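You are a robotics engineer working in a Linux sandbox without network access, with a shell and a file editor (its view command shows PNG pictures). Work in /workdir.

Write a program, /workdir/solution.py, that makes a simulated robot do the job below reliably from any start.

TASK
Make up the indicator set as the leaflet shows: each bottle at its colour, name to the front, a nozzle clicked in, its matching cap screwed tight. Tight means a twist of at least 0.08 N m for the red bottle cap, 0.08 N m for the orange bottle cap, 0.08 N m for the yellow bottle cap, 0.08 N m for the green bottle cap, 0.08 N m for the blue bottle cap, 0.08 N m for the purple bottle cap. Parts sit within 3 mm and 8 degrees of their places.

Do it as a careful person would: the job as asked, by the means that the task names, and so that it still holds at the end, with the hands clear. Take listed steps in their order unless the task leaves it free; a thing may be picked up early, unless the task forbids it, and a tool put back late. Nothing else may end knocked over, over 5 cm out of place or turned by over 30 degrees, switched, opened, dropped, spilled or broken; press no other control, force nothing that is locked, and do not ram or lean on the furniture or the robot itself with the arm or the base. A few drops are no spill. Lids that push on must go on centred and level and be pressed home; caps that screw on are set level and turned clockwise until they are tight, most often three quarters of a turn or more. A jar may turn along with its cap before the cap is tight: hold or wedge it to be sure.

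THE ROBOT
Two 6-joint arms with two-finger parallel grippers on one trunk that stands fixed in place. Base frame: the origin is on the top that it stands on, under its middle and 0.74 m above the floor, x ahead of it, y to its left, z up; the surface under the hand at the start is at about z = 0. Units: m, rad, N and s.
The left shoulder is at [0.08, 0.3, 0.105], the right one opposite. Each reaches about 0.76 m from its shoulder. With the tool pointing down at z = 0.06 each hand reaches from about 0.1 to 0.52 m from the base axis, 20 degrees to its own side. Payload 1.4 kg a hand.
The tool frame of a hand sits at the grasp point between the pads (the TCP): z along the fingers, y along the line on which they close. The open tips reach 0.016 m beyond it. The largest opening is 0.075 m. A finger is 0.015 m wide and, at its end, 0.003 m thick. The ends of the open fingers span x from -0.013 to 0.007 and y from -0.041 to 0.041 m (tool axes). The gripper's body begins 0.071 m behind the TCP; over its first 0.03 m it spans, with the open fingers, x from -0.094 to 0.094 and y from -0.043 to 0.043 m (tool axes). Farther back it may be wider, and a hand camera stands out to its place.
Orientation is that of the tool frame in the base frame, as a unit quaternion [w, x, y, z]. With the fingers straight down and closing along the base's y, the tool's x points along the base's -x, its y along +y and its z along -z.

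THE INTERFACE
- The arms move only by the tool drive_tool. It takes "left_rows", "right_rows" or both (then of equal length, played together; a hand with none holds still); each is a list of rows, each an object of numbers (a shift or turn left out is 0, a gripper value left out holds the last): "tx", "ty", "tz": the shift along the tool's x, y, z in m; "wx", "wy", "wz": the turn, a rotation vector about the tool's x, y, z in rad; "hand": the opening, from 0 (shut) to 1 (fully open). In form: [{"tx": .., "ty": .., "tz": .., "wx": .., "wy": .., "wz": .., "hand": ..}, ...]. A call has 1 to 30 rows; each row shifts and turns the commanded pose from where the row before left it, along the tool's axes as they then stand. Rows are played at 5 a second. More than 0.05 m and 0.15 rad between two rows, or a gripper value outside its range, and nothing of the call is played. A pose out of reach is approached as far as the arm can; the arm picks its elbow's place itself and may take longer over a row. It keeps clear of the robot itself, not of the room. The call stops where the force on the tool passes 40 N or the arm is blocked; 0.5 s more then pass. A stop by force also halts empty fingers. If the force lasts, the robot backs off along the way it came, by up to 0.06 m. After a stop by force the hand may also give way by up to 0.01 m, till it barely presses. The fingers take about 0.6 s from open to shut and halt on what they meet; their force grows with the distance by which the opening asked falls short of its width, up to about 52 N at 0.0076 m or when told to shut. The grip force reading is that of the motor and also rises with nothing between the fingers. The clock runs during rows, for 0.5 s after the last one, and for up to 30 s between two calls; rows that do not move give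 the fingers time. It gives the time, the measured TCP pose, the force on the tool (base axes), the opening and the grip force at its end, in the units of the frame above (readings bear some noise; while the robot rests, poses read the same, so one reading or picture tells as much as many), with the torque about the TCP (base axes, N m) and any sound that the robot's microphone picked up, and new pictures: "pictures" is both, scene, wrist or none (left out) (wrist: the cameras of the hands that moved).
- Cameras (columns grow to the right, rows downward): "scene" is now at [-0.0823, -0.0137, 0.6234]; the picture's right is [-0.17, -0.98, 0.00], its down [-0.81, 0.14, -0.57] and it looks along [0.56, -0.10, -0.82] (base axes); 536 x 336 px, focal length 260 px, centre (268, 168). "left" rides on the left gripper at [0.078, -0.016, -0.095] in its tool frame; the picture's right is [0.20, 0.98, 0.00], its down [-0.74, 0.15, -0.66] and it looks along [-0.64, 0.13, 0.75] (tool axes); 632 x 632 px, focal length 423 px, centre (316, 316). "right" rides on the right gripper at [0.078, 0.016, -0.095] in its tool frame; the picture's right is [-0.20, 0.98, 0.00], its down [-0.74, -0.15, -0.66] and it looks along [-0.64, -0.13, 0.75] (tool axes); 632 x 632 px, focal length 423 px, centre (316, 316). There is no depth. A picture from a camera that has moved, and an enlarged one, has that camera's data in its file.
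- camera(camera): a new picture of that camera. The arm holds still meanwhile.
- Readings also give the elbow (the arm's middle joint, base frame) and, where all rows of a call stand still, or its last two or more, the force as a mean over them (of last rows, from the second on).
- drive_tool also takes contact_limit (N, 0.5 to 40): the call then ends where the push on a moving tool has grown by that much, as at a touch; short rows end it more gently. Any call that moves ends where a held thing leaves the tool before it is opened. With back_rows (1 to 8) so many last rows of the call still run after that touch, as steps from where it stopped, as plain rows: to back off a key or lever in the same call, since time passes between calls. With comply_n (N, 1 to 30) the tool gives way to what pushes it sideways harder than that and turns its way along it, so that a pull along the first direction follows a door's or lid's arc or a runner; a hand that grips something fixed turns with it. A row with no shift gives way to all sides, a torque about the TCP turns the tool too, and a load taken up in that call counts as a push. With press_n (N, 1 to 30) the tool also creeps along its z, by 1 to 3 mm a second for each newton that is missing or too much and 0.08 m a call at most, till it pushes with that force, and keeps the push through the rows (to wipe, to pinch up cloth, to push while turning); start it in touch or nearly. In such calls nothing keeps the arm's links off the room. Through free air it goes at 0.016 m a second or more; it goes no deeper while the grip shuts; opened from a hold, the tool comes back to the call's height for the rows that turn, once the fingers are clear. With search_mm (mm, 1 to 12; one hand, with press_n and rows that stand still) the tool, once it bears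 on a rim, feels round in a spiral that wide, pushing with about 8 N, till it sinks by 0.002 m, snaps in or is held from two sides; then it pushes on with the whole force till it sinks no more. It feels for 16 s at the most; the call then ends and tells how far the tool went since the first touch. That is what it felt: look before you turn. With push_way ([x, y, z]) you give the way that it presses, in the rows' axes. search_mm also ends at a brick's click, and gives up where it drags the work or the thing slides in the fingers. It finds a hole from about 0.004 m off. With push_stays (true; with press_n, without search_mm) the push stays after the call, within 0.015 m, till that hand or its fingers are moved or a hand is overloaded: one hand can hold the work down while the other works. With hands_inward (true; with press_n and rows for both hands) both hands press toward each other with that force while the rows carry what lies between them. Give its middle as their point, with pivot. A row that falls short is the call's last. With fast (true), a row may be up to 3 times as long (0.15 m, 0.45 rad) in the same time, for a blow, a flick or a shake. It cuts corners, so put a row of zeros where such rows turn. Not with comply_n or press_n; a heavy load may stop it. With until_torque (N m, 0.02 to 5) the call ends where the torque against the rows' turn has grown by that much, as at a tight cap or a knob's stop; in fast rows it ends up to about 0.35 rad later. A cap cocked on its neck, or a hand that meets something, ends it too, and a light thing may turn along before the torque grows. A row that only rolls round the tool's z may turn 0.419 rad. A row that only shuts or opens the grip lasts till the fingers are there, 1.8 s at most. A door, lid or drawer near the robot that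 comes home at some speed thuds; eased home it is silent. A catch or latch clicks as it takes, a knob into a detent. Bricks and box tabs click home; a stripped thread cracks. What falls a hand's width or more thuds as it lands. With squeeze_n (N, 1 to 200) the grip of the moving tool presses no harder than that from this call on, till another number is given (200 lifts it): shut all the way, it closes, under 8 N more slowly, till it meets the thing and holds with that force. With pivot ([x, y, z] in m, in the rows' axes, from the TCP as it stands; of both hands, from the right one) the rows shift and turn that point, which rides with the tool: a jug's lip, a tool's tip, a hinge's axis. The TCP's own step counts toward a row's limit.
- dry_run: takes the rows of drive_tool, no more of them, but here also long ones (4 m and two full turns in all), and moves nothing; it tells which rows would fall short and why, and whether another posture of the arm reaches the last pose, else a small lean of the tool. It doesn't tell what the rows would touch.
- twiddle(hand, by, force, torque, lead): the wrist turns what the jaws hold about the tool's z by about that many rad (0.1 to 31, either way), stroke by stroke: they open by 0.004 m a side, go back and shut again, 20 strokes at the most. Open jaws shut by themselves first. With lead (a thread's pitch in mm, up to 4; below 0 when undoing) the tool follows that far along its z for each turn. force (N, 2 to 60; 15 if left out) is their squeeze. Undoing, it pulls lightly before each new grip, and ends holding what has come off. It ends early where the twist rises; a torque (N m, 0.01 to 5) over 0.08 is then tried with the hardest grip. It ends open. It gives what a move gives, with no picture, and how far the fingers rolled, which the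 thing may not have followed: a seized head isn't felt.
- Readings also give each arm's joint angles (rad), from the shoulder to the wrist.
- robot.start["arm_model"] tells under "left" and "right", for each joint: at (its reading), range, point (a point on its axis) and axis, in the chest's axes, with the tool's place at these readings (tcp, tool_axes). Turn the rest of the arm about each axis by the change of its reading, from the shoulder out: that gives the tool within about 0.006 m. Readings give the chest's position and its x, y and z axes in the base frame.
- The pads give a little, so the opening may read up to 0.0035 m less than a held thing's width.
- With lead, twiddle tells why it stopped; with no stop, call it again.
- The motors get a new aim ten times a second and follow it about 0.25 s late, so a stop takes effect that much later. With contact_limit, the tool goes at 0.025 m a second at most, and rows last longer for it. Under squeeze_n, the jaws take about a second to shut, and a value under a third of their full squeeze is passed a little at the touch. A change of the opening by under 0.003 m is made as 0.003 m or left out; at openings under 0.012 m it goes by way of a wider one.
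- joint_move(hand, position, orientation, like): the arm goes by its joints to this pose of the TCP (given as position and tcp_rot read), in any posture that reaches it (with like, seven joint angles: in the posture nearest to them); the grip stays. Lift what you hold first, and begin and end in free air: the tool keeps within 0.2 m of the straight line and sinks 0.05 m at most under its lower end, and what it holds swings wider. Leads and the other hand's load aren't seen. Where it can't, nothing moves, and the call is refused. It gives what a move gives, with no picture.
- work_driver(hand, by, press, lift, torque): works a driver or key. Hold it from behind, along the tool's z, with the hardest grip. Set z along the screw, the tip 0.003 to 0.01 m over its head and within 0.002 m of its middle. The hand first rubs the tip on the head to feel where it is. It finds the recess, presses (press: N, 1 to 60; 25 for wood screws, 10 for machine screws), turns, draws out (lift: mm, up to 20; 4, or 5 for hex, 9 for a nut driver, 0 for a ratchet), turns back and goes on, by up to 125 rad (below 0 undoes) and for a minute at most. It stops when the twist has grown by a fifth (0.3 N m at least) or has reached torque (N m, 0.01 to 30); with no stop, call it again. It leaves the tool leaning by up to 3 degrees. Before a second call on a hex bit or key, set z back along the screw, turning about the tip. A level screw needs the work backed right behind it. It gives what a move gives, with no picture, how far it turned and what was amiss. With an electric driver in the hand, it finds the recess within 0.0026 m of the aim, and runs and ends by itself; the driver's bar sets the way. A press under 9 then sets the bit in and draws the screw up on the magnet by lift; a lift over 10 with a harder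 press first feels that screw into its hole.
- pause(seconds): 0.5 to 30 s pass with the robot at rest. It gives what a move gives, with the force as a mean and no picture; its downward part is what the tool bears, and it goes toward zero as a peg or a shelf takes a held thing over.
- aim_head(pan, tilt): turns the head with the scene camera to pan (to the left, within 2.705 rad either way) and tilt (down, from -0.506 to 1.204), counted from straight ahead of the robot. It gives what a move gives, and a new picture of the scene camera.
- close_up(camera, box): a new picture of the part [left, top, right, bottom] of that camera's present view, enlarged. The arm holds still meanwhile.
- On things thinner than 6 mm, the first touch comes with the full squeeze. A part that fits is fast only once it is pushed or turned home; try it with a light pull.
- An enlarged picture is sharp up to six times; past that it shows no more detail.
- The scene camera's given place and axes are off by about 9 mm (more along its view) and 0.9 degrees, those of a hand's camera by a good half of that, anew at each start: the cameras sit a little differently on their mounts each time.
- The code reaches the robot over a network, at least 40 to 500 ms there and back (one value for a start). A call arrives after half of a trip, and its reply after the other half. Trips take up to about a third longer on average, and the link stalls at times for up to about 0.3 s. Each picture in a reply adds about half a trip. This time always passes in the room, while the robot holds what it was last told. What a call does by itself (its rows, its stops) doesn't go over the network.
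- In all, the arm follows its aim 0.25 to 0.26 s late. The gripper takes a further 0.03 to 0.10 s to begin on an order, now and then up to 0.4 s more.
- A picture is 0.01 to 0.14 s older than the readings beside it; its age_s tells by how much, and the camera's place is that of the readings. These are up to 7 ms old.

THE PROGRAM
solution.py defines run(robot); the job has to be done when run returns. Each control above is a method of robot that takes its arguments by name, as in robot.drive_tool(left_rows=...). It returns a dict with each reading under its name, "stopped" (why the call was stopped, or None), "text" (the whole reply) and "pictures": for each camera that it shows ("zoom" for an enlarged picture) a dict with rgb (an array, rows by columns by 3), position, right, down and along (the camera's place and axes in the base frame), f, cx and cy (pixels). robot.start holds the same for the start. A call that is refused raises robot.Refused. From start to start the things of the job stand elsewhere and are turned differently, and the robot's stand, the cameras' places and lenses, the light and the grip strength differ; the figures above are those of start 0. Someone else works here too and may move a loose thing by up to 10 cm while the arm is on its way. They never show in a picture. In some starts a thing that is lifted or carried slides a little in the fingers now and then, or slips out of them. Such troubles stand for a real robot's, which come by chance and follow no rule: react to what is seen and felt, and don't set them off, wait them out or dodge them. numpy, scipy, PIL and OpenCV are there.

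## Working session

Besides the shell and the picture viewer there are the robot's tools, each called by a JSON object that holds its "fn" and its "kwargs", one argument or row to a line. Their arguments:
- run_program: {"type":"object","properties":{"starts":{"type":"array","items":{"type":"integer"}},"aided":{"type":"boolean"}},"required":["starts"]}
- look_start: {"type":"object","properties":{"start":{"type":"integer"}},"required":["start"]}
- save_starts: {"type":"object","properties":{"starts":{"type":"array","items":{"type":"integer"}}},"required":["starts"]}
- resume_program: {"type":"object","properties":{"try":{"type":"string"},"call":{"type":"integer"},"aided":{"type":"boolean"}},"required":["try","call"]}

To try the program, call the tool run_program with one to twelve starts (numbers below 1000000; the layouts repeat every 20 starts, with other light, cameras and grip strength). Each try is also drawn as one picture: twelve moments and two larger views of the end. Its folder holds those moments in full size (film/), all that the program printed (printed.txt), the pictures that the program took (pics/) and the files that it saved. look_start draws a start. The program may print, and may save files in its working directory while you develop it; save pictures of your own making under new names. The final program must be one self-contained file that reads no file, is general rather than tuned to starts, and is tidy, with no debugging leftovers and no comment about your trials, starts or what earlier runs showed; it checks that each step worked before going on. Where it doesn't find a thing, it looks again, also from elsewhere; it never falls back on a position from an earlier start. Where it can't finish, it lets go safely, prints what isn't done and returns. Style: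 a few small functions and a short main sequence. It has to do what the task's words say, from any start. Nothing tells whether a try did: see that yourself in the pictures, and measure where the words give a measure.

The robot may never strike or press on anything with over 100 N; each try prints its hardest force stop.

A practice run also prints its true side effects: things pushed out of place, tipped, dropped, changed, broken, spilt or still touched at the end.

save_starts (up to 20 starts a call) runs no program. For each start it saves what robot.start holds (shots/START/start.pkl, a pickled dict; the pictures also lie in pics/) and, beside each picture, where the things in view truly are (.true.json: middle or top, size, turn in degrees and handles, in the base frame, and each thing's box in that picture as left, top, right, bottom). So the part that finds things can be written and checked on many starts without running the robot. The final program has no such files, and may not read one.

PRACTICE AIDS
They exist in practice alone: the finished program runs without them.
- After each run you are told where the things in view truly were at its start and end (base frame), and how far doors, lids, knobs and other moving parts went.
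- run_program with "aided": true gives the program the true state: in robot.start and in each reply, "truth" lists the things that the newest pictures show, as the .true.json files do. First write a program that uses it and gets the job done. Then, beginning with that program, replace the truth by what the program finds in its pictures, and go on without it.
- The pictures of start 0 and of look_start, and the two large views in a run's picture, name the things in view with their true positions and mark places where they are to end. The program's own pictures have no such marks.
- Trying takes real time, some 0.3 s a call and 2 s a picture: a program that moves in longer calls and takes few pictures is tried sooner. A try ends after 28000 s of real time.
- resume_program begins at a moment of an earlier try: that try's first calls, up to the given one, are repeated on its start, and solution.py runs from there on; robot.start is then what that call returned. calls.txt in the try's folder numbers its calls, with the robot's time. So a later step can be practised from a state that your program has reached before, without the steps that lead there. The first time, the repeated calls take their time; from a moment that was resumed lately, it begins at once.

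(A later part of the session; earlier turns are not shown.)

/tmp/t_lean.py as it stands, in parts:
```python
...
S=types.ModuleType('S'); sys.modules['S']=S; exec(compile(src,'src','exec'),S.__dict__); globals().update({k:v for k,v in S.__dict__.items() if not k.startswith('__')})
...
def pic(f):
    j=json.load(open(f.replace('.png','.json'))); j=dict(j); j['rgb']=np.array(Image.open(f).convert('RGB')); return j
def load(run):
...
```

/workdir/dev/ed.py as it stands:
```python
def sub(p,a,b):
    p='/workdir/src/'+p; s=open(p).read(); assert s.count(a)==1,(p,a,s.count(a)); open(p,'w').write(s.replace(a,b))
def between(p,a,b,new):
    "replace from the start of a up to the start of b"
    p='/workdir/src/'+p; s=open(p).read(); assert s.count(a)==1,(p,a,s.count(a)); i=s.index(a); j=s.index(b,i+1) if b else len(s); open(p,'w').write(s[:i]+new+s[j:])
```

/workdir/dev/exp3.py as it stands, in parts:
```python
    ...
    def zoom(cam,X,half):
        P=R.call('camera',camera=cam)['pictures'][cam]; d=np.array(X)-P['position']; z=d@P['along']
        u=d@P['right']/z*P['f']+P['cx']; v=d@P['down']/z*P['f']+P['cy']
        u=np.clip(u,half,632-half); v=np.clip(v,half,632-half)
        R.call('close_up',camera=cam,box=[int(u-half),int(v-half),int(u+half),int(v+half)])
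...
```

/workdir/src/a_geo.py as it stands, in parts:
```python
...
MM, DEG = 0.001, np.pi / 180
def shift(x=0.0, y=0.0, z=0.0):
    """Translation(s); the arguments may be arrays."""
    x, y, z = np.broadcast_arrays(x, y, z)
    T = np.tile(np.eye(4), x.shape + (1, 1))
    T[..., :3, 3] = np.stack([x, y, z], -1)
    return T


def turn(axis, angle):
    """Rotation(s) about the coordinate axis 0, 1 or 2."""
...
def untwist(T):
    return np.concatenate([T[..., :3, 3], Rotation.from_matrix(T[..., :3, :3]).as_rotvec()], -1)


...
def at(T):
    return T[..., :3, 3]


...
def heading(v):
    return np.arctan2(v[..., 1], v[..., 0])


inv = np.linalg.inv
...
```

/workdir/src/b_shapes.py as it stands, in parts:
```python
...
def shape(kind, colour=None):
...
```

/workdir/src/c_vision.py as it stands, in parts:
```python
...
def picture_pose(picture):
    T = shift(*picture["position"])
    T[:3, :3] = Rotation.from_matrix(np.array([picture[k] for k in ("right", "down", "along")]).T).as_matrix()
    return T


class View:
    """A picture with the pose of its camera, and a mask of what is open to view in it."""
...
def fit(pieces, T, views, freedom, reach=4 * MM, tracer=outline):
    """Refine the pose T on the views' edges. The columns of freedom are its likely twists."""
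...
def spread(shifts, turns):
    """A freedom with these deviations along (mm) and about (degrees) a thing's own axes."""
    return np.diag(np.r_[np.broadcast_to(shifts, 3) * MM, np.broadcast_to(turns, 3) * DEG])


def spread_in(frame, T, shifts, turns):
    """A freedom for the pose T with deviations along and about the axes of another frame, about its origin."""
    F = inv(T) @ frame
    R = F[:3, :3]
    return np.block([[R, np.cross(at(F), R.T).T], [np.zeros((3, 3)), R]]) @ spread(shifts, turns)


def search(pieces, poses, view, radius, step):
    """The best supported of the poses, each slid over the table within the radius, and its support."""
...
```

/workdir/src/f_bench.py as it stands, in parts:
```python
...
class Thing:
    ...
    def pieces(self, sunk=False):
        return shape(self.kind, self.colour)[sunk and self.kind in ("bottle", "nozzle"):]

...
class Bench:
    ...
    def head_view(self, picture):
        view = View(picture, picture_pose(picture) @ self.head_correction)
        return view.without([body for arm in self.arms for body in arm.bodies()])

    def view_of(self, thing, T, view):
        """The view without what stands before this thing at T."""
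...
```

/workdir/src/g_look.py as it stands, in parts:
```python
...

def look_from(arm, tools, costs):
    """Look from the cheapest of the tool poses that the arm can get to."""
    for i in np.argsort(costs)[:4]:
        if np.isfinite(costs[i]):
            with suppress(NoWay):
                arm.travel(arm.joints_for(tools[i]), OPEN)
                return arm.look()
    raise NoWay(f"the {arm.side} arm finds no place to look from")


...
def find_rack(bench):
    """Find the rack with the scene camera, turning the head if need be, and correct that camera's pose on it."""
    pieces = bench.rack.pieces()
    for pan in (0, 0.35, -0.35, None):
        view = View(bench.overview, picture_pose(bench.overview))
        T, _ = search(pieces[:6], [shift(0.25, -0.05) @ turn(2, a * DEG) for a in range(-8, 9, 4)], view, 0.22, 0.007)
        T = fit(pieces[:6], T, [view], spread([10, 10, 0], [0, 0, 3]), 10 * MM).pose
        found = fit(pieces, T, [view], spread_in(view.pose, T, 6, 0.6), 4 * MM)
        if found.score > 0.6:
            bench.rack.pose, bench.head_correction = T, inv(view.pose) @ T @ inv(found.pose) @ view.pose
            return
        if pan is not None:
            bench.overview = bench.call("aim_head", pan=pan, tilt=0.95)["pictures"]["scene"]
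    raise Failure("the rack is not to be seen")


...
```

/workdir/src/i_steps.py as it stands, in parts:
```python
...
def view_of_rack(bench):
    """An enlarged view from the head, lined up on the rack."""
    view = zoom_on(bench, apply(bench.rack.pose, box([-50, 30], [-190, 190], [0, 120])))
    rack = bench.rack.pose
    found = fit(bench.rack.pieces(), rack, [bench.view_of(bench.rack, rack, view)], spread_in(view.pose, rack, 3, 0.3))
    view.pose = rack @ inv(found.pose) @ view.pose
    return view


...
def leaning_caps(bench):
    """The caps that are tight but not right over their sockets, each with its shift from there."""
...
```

View /tmp/a.png

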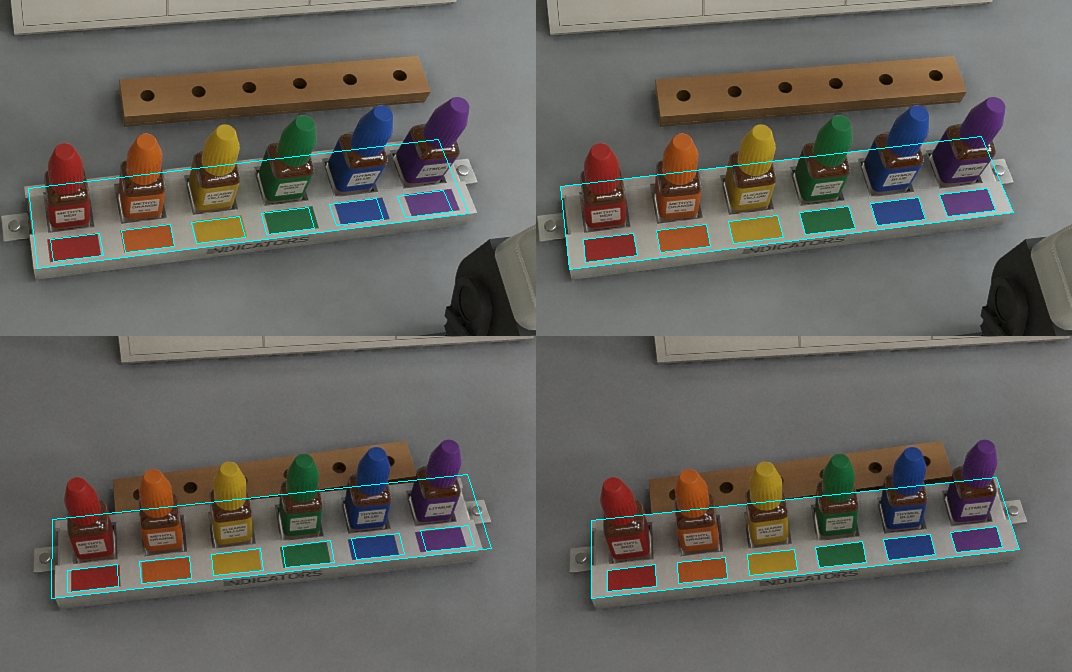

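```bash
cd /workdir; cat > /tmp/t_rack.py <<'EOF'
exec(open('/tmp/t_lean.py').read().split("if __name__")[0])
from multiprocessing import Pool
seen={}
for f in sorted(glob.glob('/workdir/runs/*/pics/000_scene.png')+glob.glob('/workdir/shots/*/pics/*scene.png')):
    d=f.split('/')[3]; k=d.split('start')[-1]
    if 'runs' in f and not 29<=int(d[:3])<=32 and d[:3] not in('045','049','056'): continue
    seen[k]=f
def one(item):
    k,f=item
    p=pic(f); pieces=shape('rack'); view=View(p,picture_pose(p))
    T,_=search(pieces[:6],[shift(0.25,-0.05)@turn(2,a*DEG) for a in range(-8,9,4)],view,0.22,0.007)
    T=fit(pieces[:6],T,[view],spread([10,10,0],[0,0,3]),10*MM).pose
    out=[]
    for passes in ([(6,0.6,4)],[([6,6,20],0.6,8)],[([6,6,20],0.6,10),([3,3,10],0.3,4)]):
        view.pose=picture_pose(p)
        for s,t,r in passes:
            found=fit(pieces,T,[view],spread_in(view.pose,T,s,t),r*MM); view.pose=T@inv(found.pose)@view.pose
        c=untwist(inv(picture_pose(p))@view.pose)
        out+= [found.score, c[2]*1e3, np.linalg.norm(c[:2])*1e3]
    return k,out,heading(T[:,0])/DEG
with Pool(4) as P: R=P.map(one,list(seen.items()))
print(len(R))
for k,o,h in sorted(R,key=lambda r:r[1][0])[:22]: print(k, ' | '.join('%.2f dz %5.1f xy %4.1f'%tuple(o[i:i+3]) for i in (0,3,6)), 'h %.1f'%h)
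A=np.array([o for _,o,_ in R]); np.set_printoptions(precision=2); print('min',A[:,::3].min(0),'mean',A[:,::3].mean(0), 'dz sd', A[:,1::3].std(0), 'max', abs(A[:,1::3]).max(0))
EOF
nproc; time python3 /tmp/t_rack.py
```

```text
2
79
126 0.80 dz   1.4 xy  0.4 | 0.90 dz  28.0 xy  2.1 | 0.89 dz  29.9 xy  2.4 h 0.5
160 0.84 dz   3.1 xy  0.5 | 0.94 dz  21.8 xy  1.1 | 0.94 dz  22.5 xy  1.2 h 0.2
168 0.85 dz  -4.3 xy  0.5 | 0.93 dz -23.6 xy  1.3 | 0.93 dz -25.0 xy  1.3 h 1.1
109 0.86 dz   4.6 xy  0.9 | 0.96 dz  26.2 xy  0.8 | 0.96 dz  26.8 xy  0.9 h -0.4
68 0.87 dz   3.6 xy  0.5 | 0.94 dz  21.2 xy  2.3 | 0.94 dz  22.1 xy  2.5 h 0.9
138 0.89 dz  -0.8 xy  0.3 | 0.89 dz  -1.2 xy  0.3 | 0.89 dz  -1.3 xy  0.4 h -1.3
3 0.89 dz  -0.5 xy  0.2 | 0.90 dz  -0.9 xy  0.2 | 0.90 dz  -0.7 xy  0.2 h -0.4
80 0.89 dz  -6.8 xy  2.3 | 0.92 dz -16.0 xy  1.8 | 0.93 dz -16.9 xy  1.9 h -0.5
17 0.90 dz  -6.0 xy  1.6 | 0.91 dz -11.4 xy  1.1 | 0.91 dz -12.1 xy  1.2 h -0.5
30 0.90 dz  -4.3 xy  1.3 | 0.92 dz  -8.3 xy  1.3 | 0.92 dz  -8.9 xy  1.4 h 0.1
123 0.90 dz  -3.8 xy  0.7 | 0.90 dz  -7.0 xy  0.4 | 0.90 dz  -7.5 xy  0.4 h -0.7
136 0.91 dz  -7.8 xy  0.7 | 0.93 dz -16.8 xy  0.8 | 0.93 dz -17.5 xy  0.8 h -0.0
163 0.91 dz  -5.1 xy  0.9 | 0.92 dz  -8.5 xy  0.4 | 0.93 dz  -9.1 xy  0.4 h 0.5
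18 0.91 dz  -3.4 xy  0.4 | 0.91 dz  -4.7 xy  0.4 | 0.92 dz  -4.8 xy  0.4 h 0.6
66 0.92 dz  -4.4 xy  1.5 | 0.91 dz  -9.1 xy  1.2 | 0.91 dz  -9.7 xy  1.2 h -0.2
8 0.92 dz  -6.5 xy  1.1 | 0.92 dz -11.4 xy  0.7 | 0.92 dz -11.9 xy  0.7 h 0.6
171 0.92 dz  -7.0 xy  1.2 | 0.92 dz -11.6 xy  0.9 | 0.92 dz -12.1 xy  0.9 h 0.4
118 0.92 dz   5.2 xy  0.6 | 0.93 dz  12.4 xy  0.7 | 0.93 dz  13.0 xy  0.8 h -0.0
11 0.92 dz   4.9 xy  0.4 | 0.92 dz   8.3 xy  0.3 | 0.92 dz   8.7 xy  0.3 h -0.7
42 0.92 dz  -0.2 xy  0.4 | 0.92 dz  -0.2 xy  0.4 | 0.92 dz  -0.3 xy  0.6 h 0.3
60 0.92 dz  -4.7 xy  1.2 | 0.93 dz  -7.1 xy  0.7 | 0.92 dz  -7.6 xy  0.7 h -0.2
153 0.92 dz  -5.2 xy  1.1 | 0.93 dz  -9.1 xy  0.7 | 0.93 dz  -9.6 xy  0.8 h -0.2
min [0.8  0.89 0.89] mean [0.93 0.93 0.93] dz sd [ 4.64 10.32 10.8 ] max [ 9.29 27.97 29.86]
real	0m26.645s
user	0m48.118s
sys	0m3.658s
```

```bash
cd /workdir; cat > /tmp/e4.py <<'EOF'
exec(open('/workdir/dev/ed.py').read())
sub('g_look.py', 'found = fit(pieces, T, [view], spread_in(view.pose, T, 6, 0.6), 4 * MM)', 'found = fit(pieces, T, [view], spread_in(view.pose, T, *HEAD_ERROR), 8 * MM)')
sub('g_look.py', '''def look_from(''', '''HEAD_ERROR = [6, 6, 20], 0.6  # how far the scene camera may be off: along its axes (mm), and about them (degrees)


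def look_from(''')
sub('i_steps.py', '''    rack = bench.rack.pose
    found = fit(bench.rack.pieces(), rack, [bench.view_of(bench.rack, rack, view)], spread_in(view.pose, rack, 3, 0.3))
    view.pose = rack @ inv(found.pose) @ view.pose
''', '''    rack, T = bench.rack, bench.rack.pose
    found = fit(rack.pieces(), T, [bench.view_of(rack, T, view)], spread_in(view.pose, T, *HEAD_ERROR), 6 * MM)
    view.pose = T @ inv(found.pose) @ view.pose
''')
EOF
python3 /tmp/e4.py; python3 /tmp/t_lean.py $(cd runs; ls -d 056_*); sed -n 1,8p src/g_look.py
```

```text
056_start160 x [-0.9 -0.5 -1.  -0.6 -0.1 -0.5] y [ 0.4 -0.4  0.  -0.1 -0.7 -0.4] max from median 0.7
056_start161 x [0.4 0.6 0.8 0.7 0.2 0.3] y [-0.2 -0.3 -0.9 -0.6 -0.3 -0.4] max from median 0.6
056_start162 x [0.7 0.5 0.5 0.6 0.8 0.5] y [-0.1  0.   0.1  0.4  0.4  0.1] max from median 0.4
056_start163 x [1.  0.7 0.7 0.5 1.1 0.6] y [-0.3  0.1  0.   0.3  0.1  0.2] max from median 0.5
056_start164 x [-0.7 -0.1  0.   0.3  0.4  0.3] y [0.2 0.5 0.7 0.8 0.6 0.2] max from median 0.9
056_start165 x [0.2 0.5 0.2 0.3 0.1 0. ] y [-0.1 -0.5 -0.5 -0.3 -0.3 -0.1] max from median 0.3
056_start166 x [0.6 0.5 0.4 0.3 0.1 0.1] y [-0.3 -0.5 -0.7 -0.4 -0.3 -0.2] max from median 0.3
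056_start167 x [-0.5 -0.2 -0.2  0.2 -0.5 -0.3] y [ 0.2  0.3  0.3 -0.1  0.3  0.1] max from median 0.5
056_start168 x [ 0.2  0.6  0.2  0.6 -0.4 -0.4] y [-0.   0.  -0.6 -0.8  0.1  0.1] max from median 1.0
056_start169 x [ 0.1 -0.1  0.1  0.5  0.2  0.1] y [0.1 0.5 0.7 0.4 0.6 0.5] max from median 0.4
056_start170 x [-0.   0.6  0.4 -0.1  0.1  0.3] y [-0.   0.1 -0.1 -0.4 -0.3 -0.5] max from median 0.5
056_start171 x [ 0.2  0.1  0.4 -0.2  0.   0. ] y [-0.2 -0.4 -0.8 -0.4 -0.4 -0.3] max from median 0.5


# ---------------------------------------------------------------- looking round

HEAD_ERROR = [6, 6, 20], 0.6  # how far the scene camera may be off: along its axes (mm), and about them (degrees)


def look_from(arm, tools, costs):
```

```bash
cd /workdir; cat dev/lastpics.py; for r in 160 164 165 167 170; do echo $r; cat runs/056_start$r/printed.txt; done; ls runs/056_start160 runs/056_start160/film
```

```text
import sys,glob
from PIL import Image, ImageDraw
runs=sys.argv[1:]
W=Image.new('RGB',(632*3,632*((len(runs)+2)//3)))
for k,r in enumerate(runs):
    fs=sorted(glob.glob(f'runs/{r}/pics/*.png'),key=lambda f:int(f.split('/')[-1].split('_')[0]))
    im=Image.open(fs[-1]).convert('RGB'); ImageDraw.Draw(im).text((5,5),r+' '+fs[-1].split('/')[-1],fill='yellow')
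    W.paste(im,(632*(k%3),632*(k//3)))
W.save('/tmp/a.png')
160
Trouble at yellow: the nozzle does not go into its place.
Trouble at green: the nozzle is not where it was.
Trouble at blue: the grip on the nozzle has missed.
Trouble at yellow: the right arm was stopped on its way.
The green bottle leans.
The blue bottle leans.
The purple bottle leans.
The green bottle leans.
The blue bottle leans.
The purple bottle leans.
The green bottle leans.
The blue bottle leans.
The purple bottle leans.
Not done: green bottle, blue bottle, purple bottle.
164
Trouble at yellow: the fingers cannot get to the nozzle.
Trouble at yellow: the nozzle has slipped out of the fingers.
The indicator set is made up.
165
Trouble at yellow: the grip on the nozzle has missed.
The indicator set is made up.
167
Trouble at red: the nozzle lies otherwise than it seemed.
Trouble at yellow: the nozzle has slipped out of the fingers.
The indicator set is made up.
170
Trouble at red: the grip on the nozzle has missed.
The indicator set is made up.
runs/056_start160:
calls.txt
film
film.png
pics
printed.txt
solution.py

runs/056_start160/film:
00_0s.png
01_51s.png
02_131s.png
03_220s.png
04_352s.png
05_541s.png
06_838s.png
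07_1035s.png
08_1287s.png
09_1590s.png
10_2178s.png
11_2474s.png
```

```bash
cd /workdir; cat > /tmp/t_lean3.py <<'EOF'
exec(open('/tmp/t_lean.py').read().split("if __name__")[0])
b,z=load('049_start145')
for f in sorted(glob.glob('/workdir/runs/054_start145/pics/*zoom.png')):
    S.zoom_on=lambda bench,c: bench.head_view(pic(f))
    print(f, {str(c):at(T)*1e3 for c,T in leaning_caps(b).items()})
EOF
python3 /tmp/t_lean3.py; sed -n '1,3p' runs/056_start160/calls.txt; grep -v "drive_tool$" runs/056_start160/calls.txt | cut -c1-160 | head -40
```

```text
/workdir/runs/054_start145/pics/831_zoom.png {'yellow cap': array([ 9.3, -1.3,  0. ])}
/workdir/runs/054_start145/pics/853_zoom.png {}
1 2.6 s drive_tool
2 4.1 s drive_tool
3 5.2 s drive_tool
7 11.2 s close_up
8 14.8 s close_up
9 18.2 s close_up
10 21.1 s close_up
11 23.7 s close_up
12 26.8 s close_up
43 99.7 s close_up
44 102.7 s close_up
45 105.7 s close_up
46 109.2 s close_up
47 112.1 s close_up
48 113.6 s close_up
277 652.4 s close_up
373 902.4 s close_up
374 905.5 s close_up
406 972.5 s close_up
876 2081.0 s close_up
951 2210.6 s close_up
1028 2343.0 s close_up
1104 2473.7 s close_up
```

View /workdir/runs/056_start160/film.png

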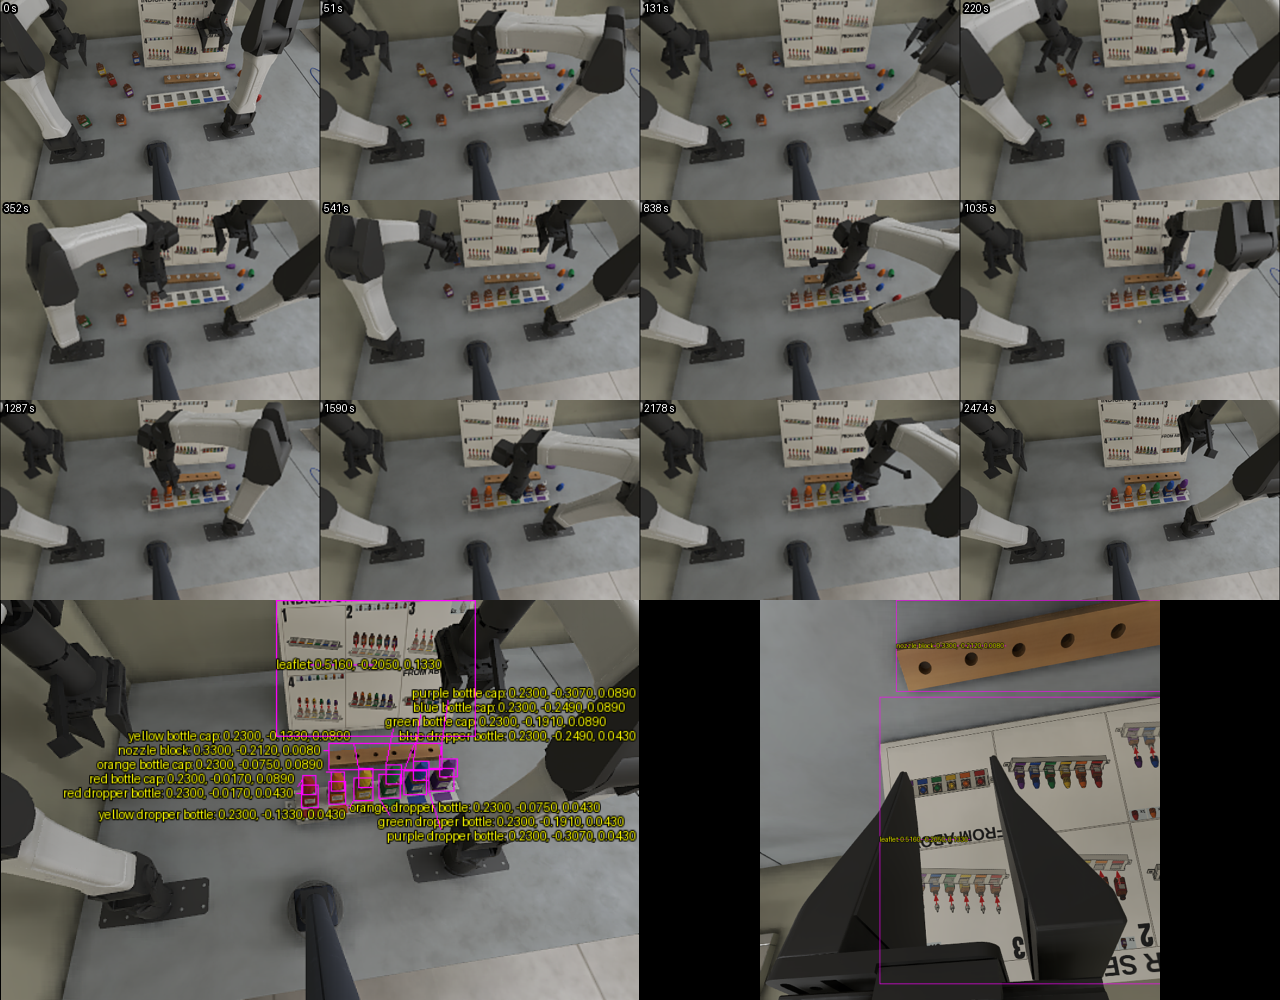

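```bash
cd /workdir; cat src/*.py > solution.py; python3 -m py_compile solution.py; awk 'length>120' solution.py; diff /tmp/solution_056.py solution.py
```

```text
1131a1132,1134
> HEAD_ERROR = [6, 6, 20], 0.6  # how far the scene camera may be off: along its axes (mm), and about them (degrees)
> 
> 
1211c1214
<         found = fit(pieces, T, [view], spread_in(view.pose, T, 6, 0.6), 4 * MM)
---
>         found = fit(pieces, T, [view], spread_in(view.pose, T, *HEAD_ERROR), 8 * MM)
1827,1829c1830,1832
<     rack = bench.rack.pose
<     found = fit(bench.rack.pieces(), rack, [bench.view_of(bench.rack, rack, view)], spread_in(view.pose, rack, 3, 0.3))
<     view.pose = rack @ inv(found.pose) @ view.pose
---
>     rack, T = bench.rack, bench.rack.pose
>     found = fit(rack.pieces(), T, [bench.view_of(rack, T, view)], spread_in(view.pose, T, *HEAD_ERROR), 6 * MM)
>     view.pose = T @ inv(found.pose) @ view.pose
```

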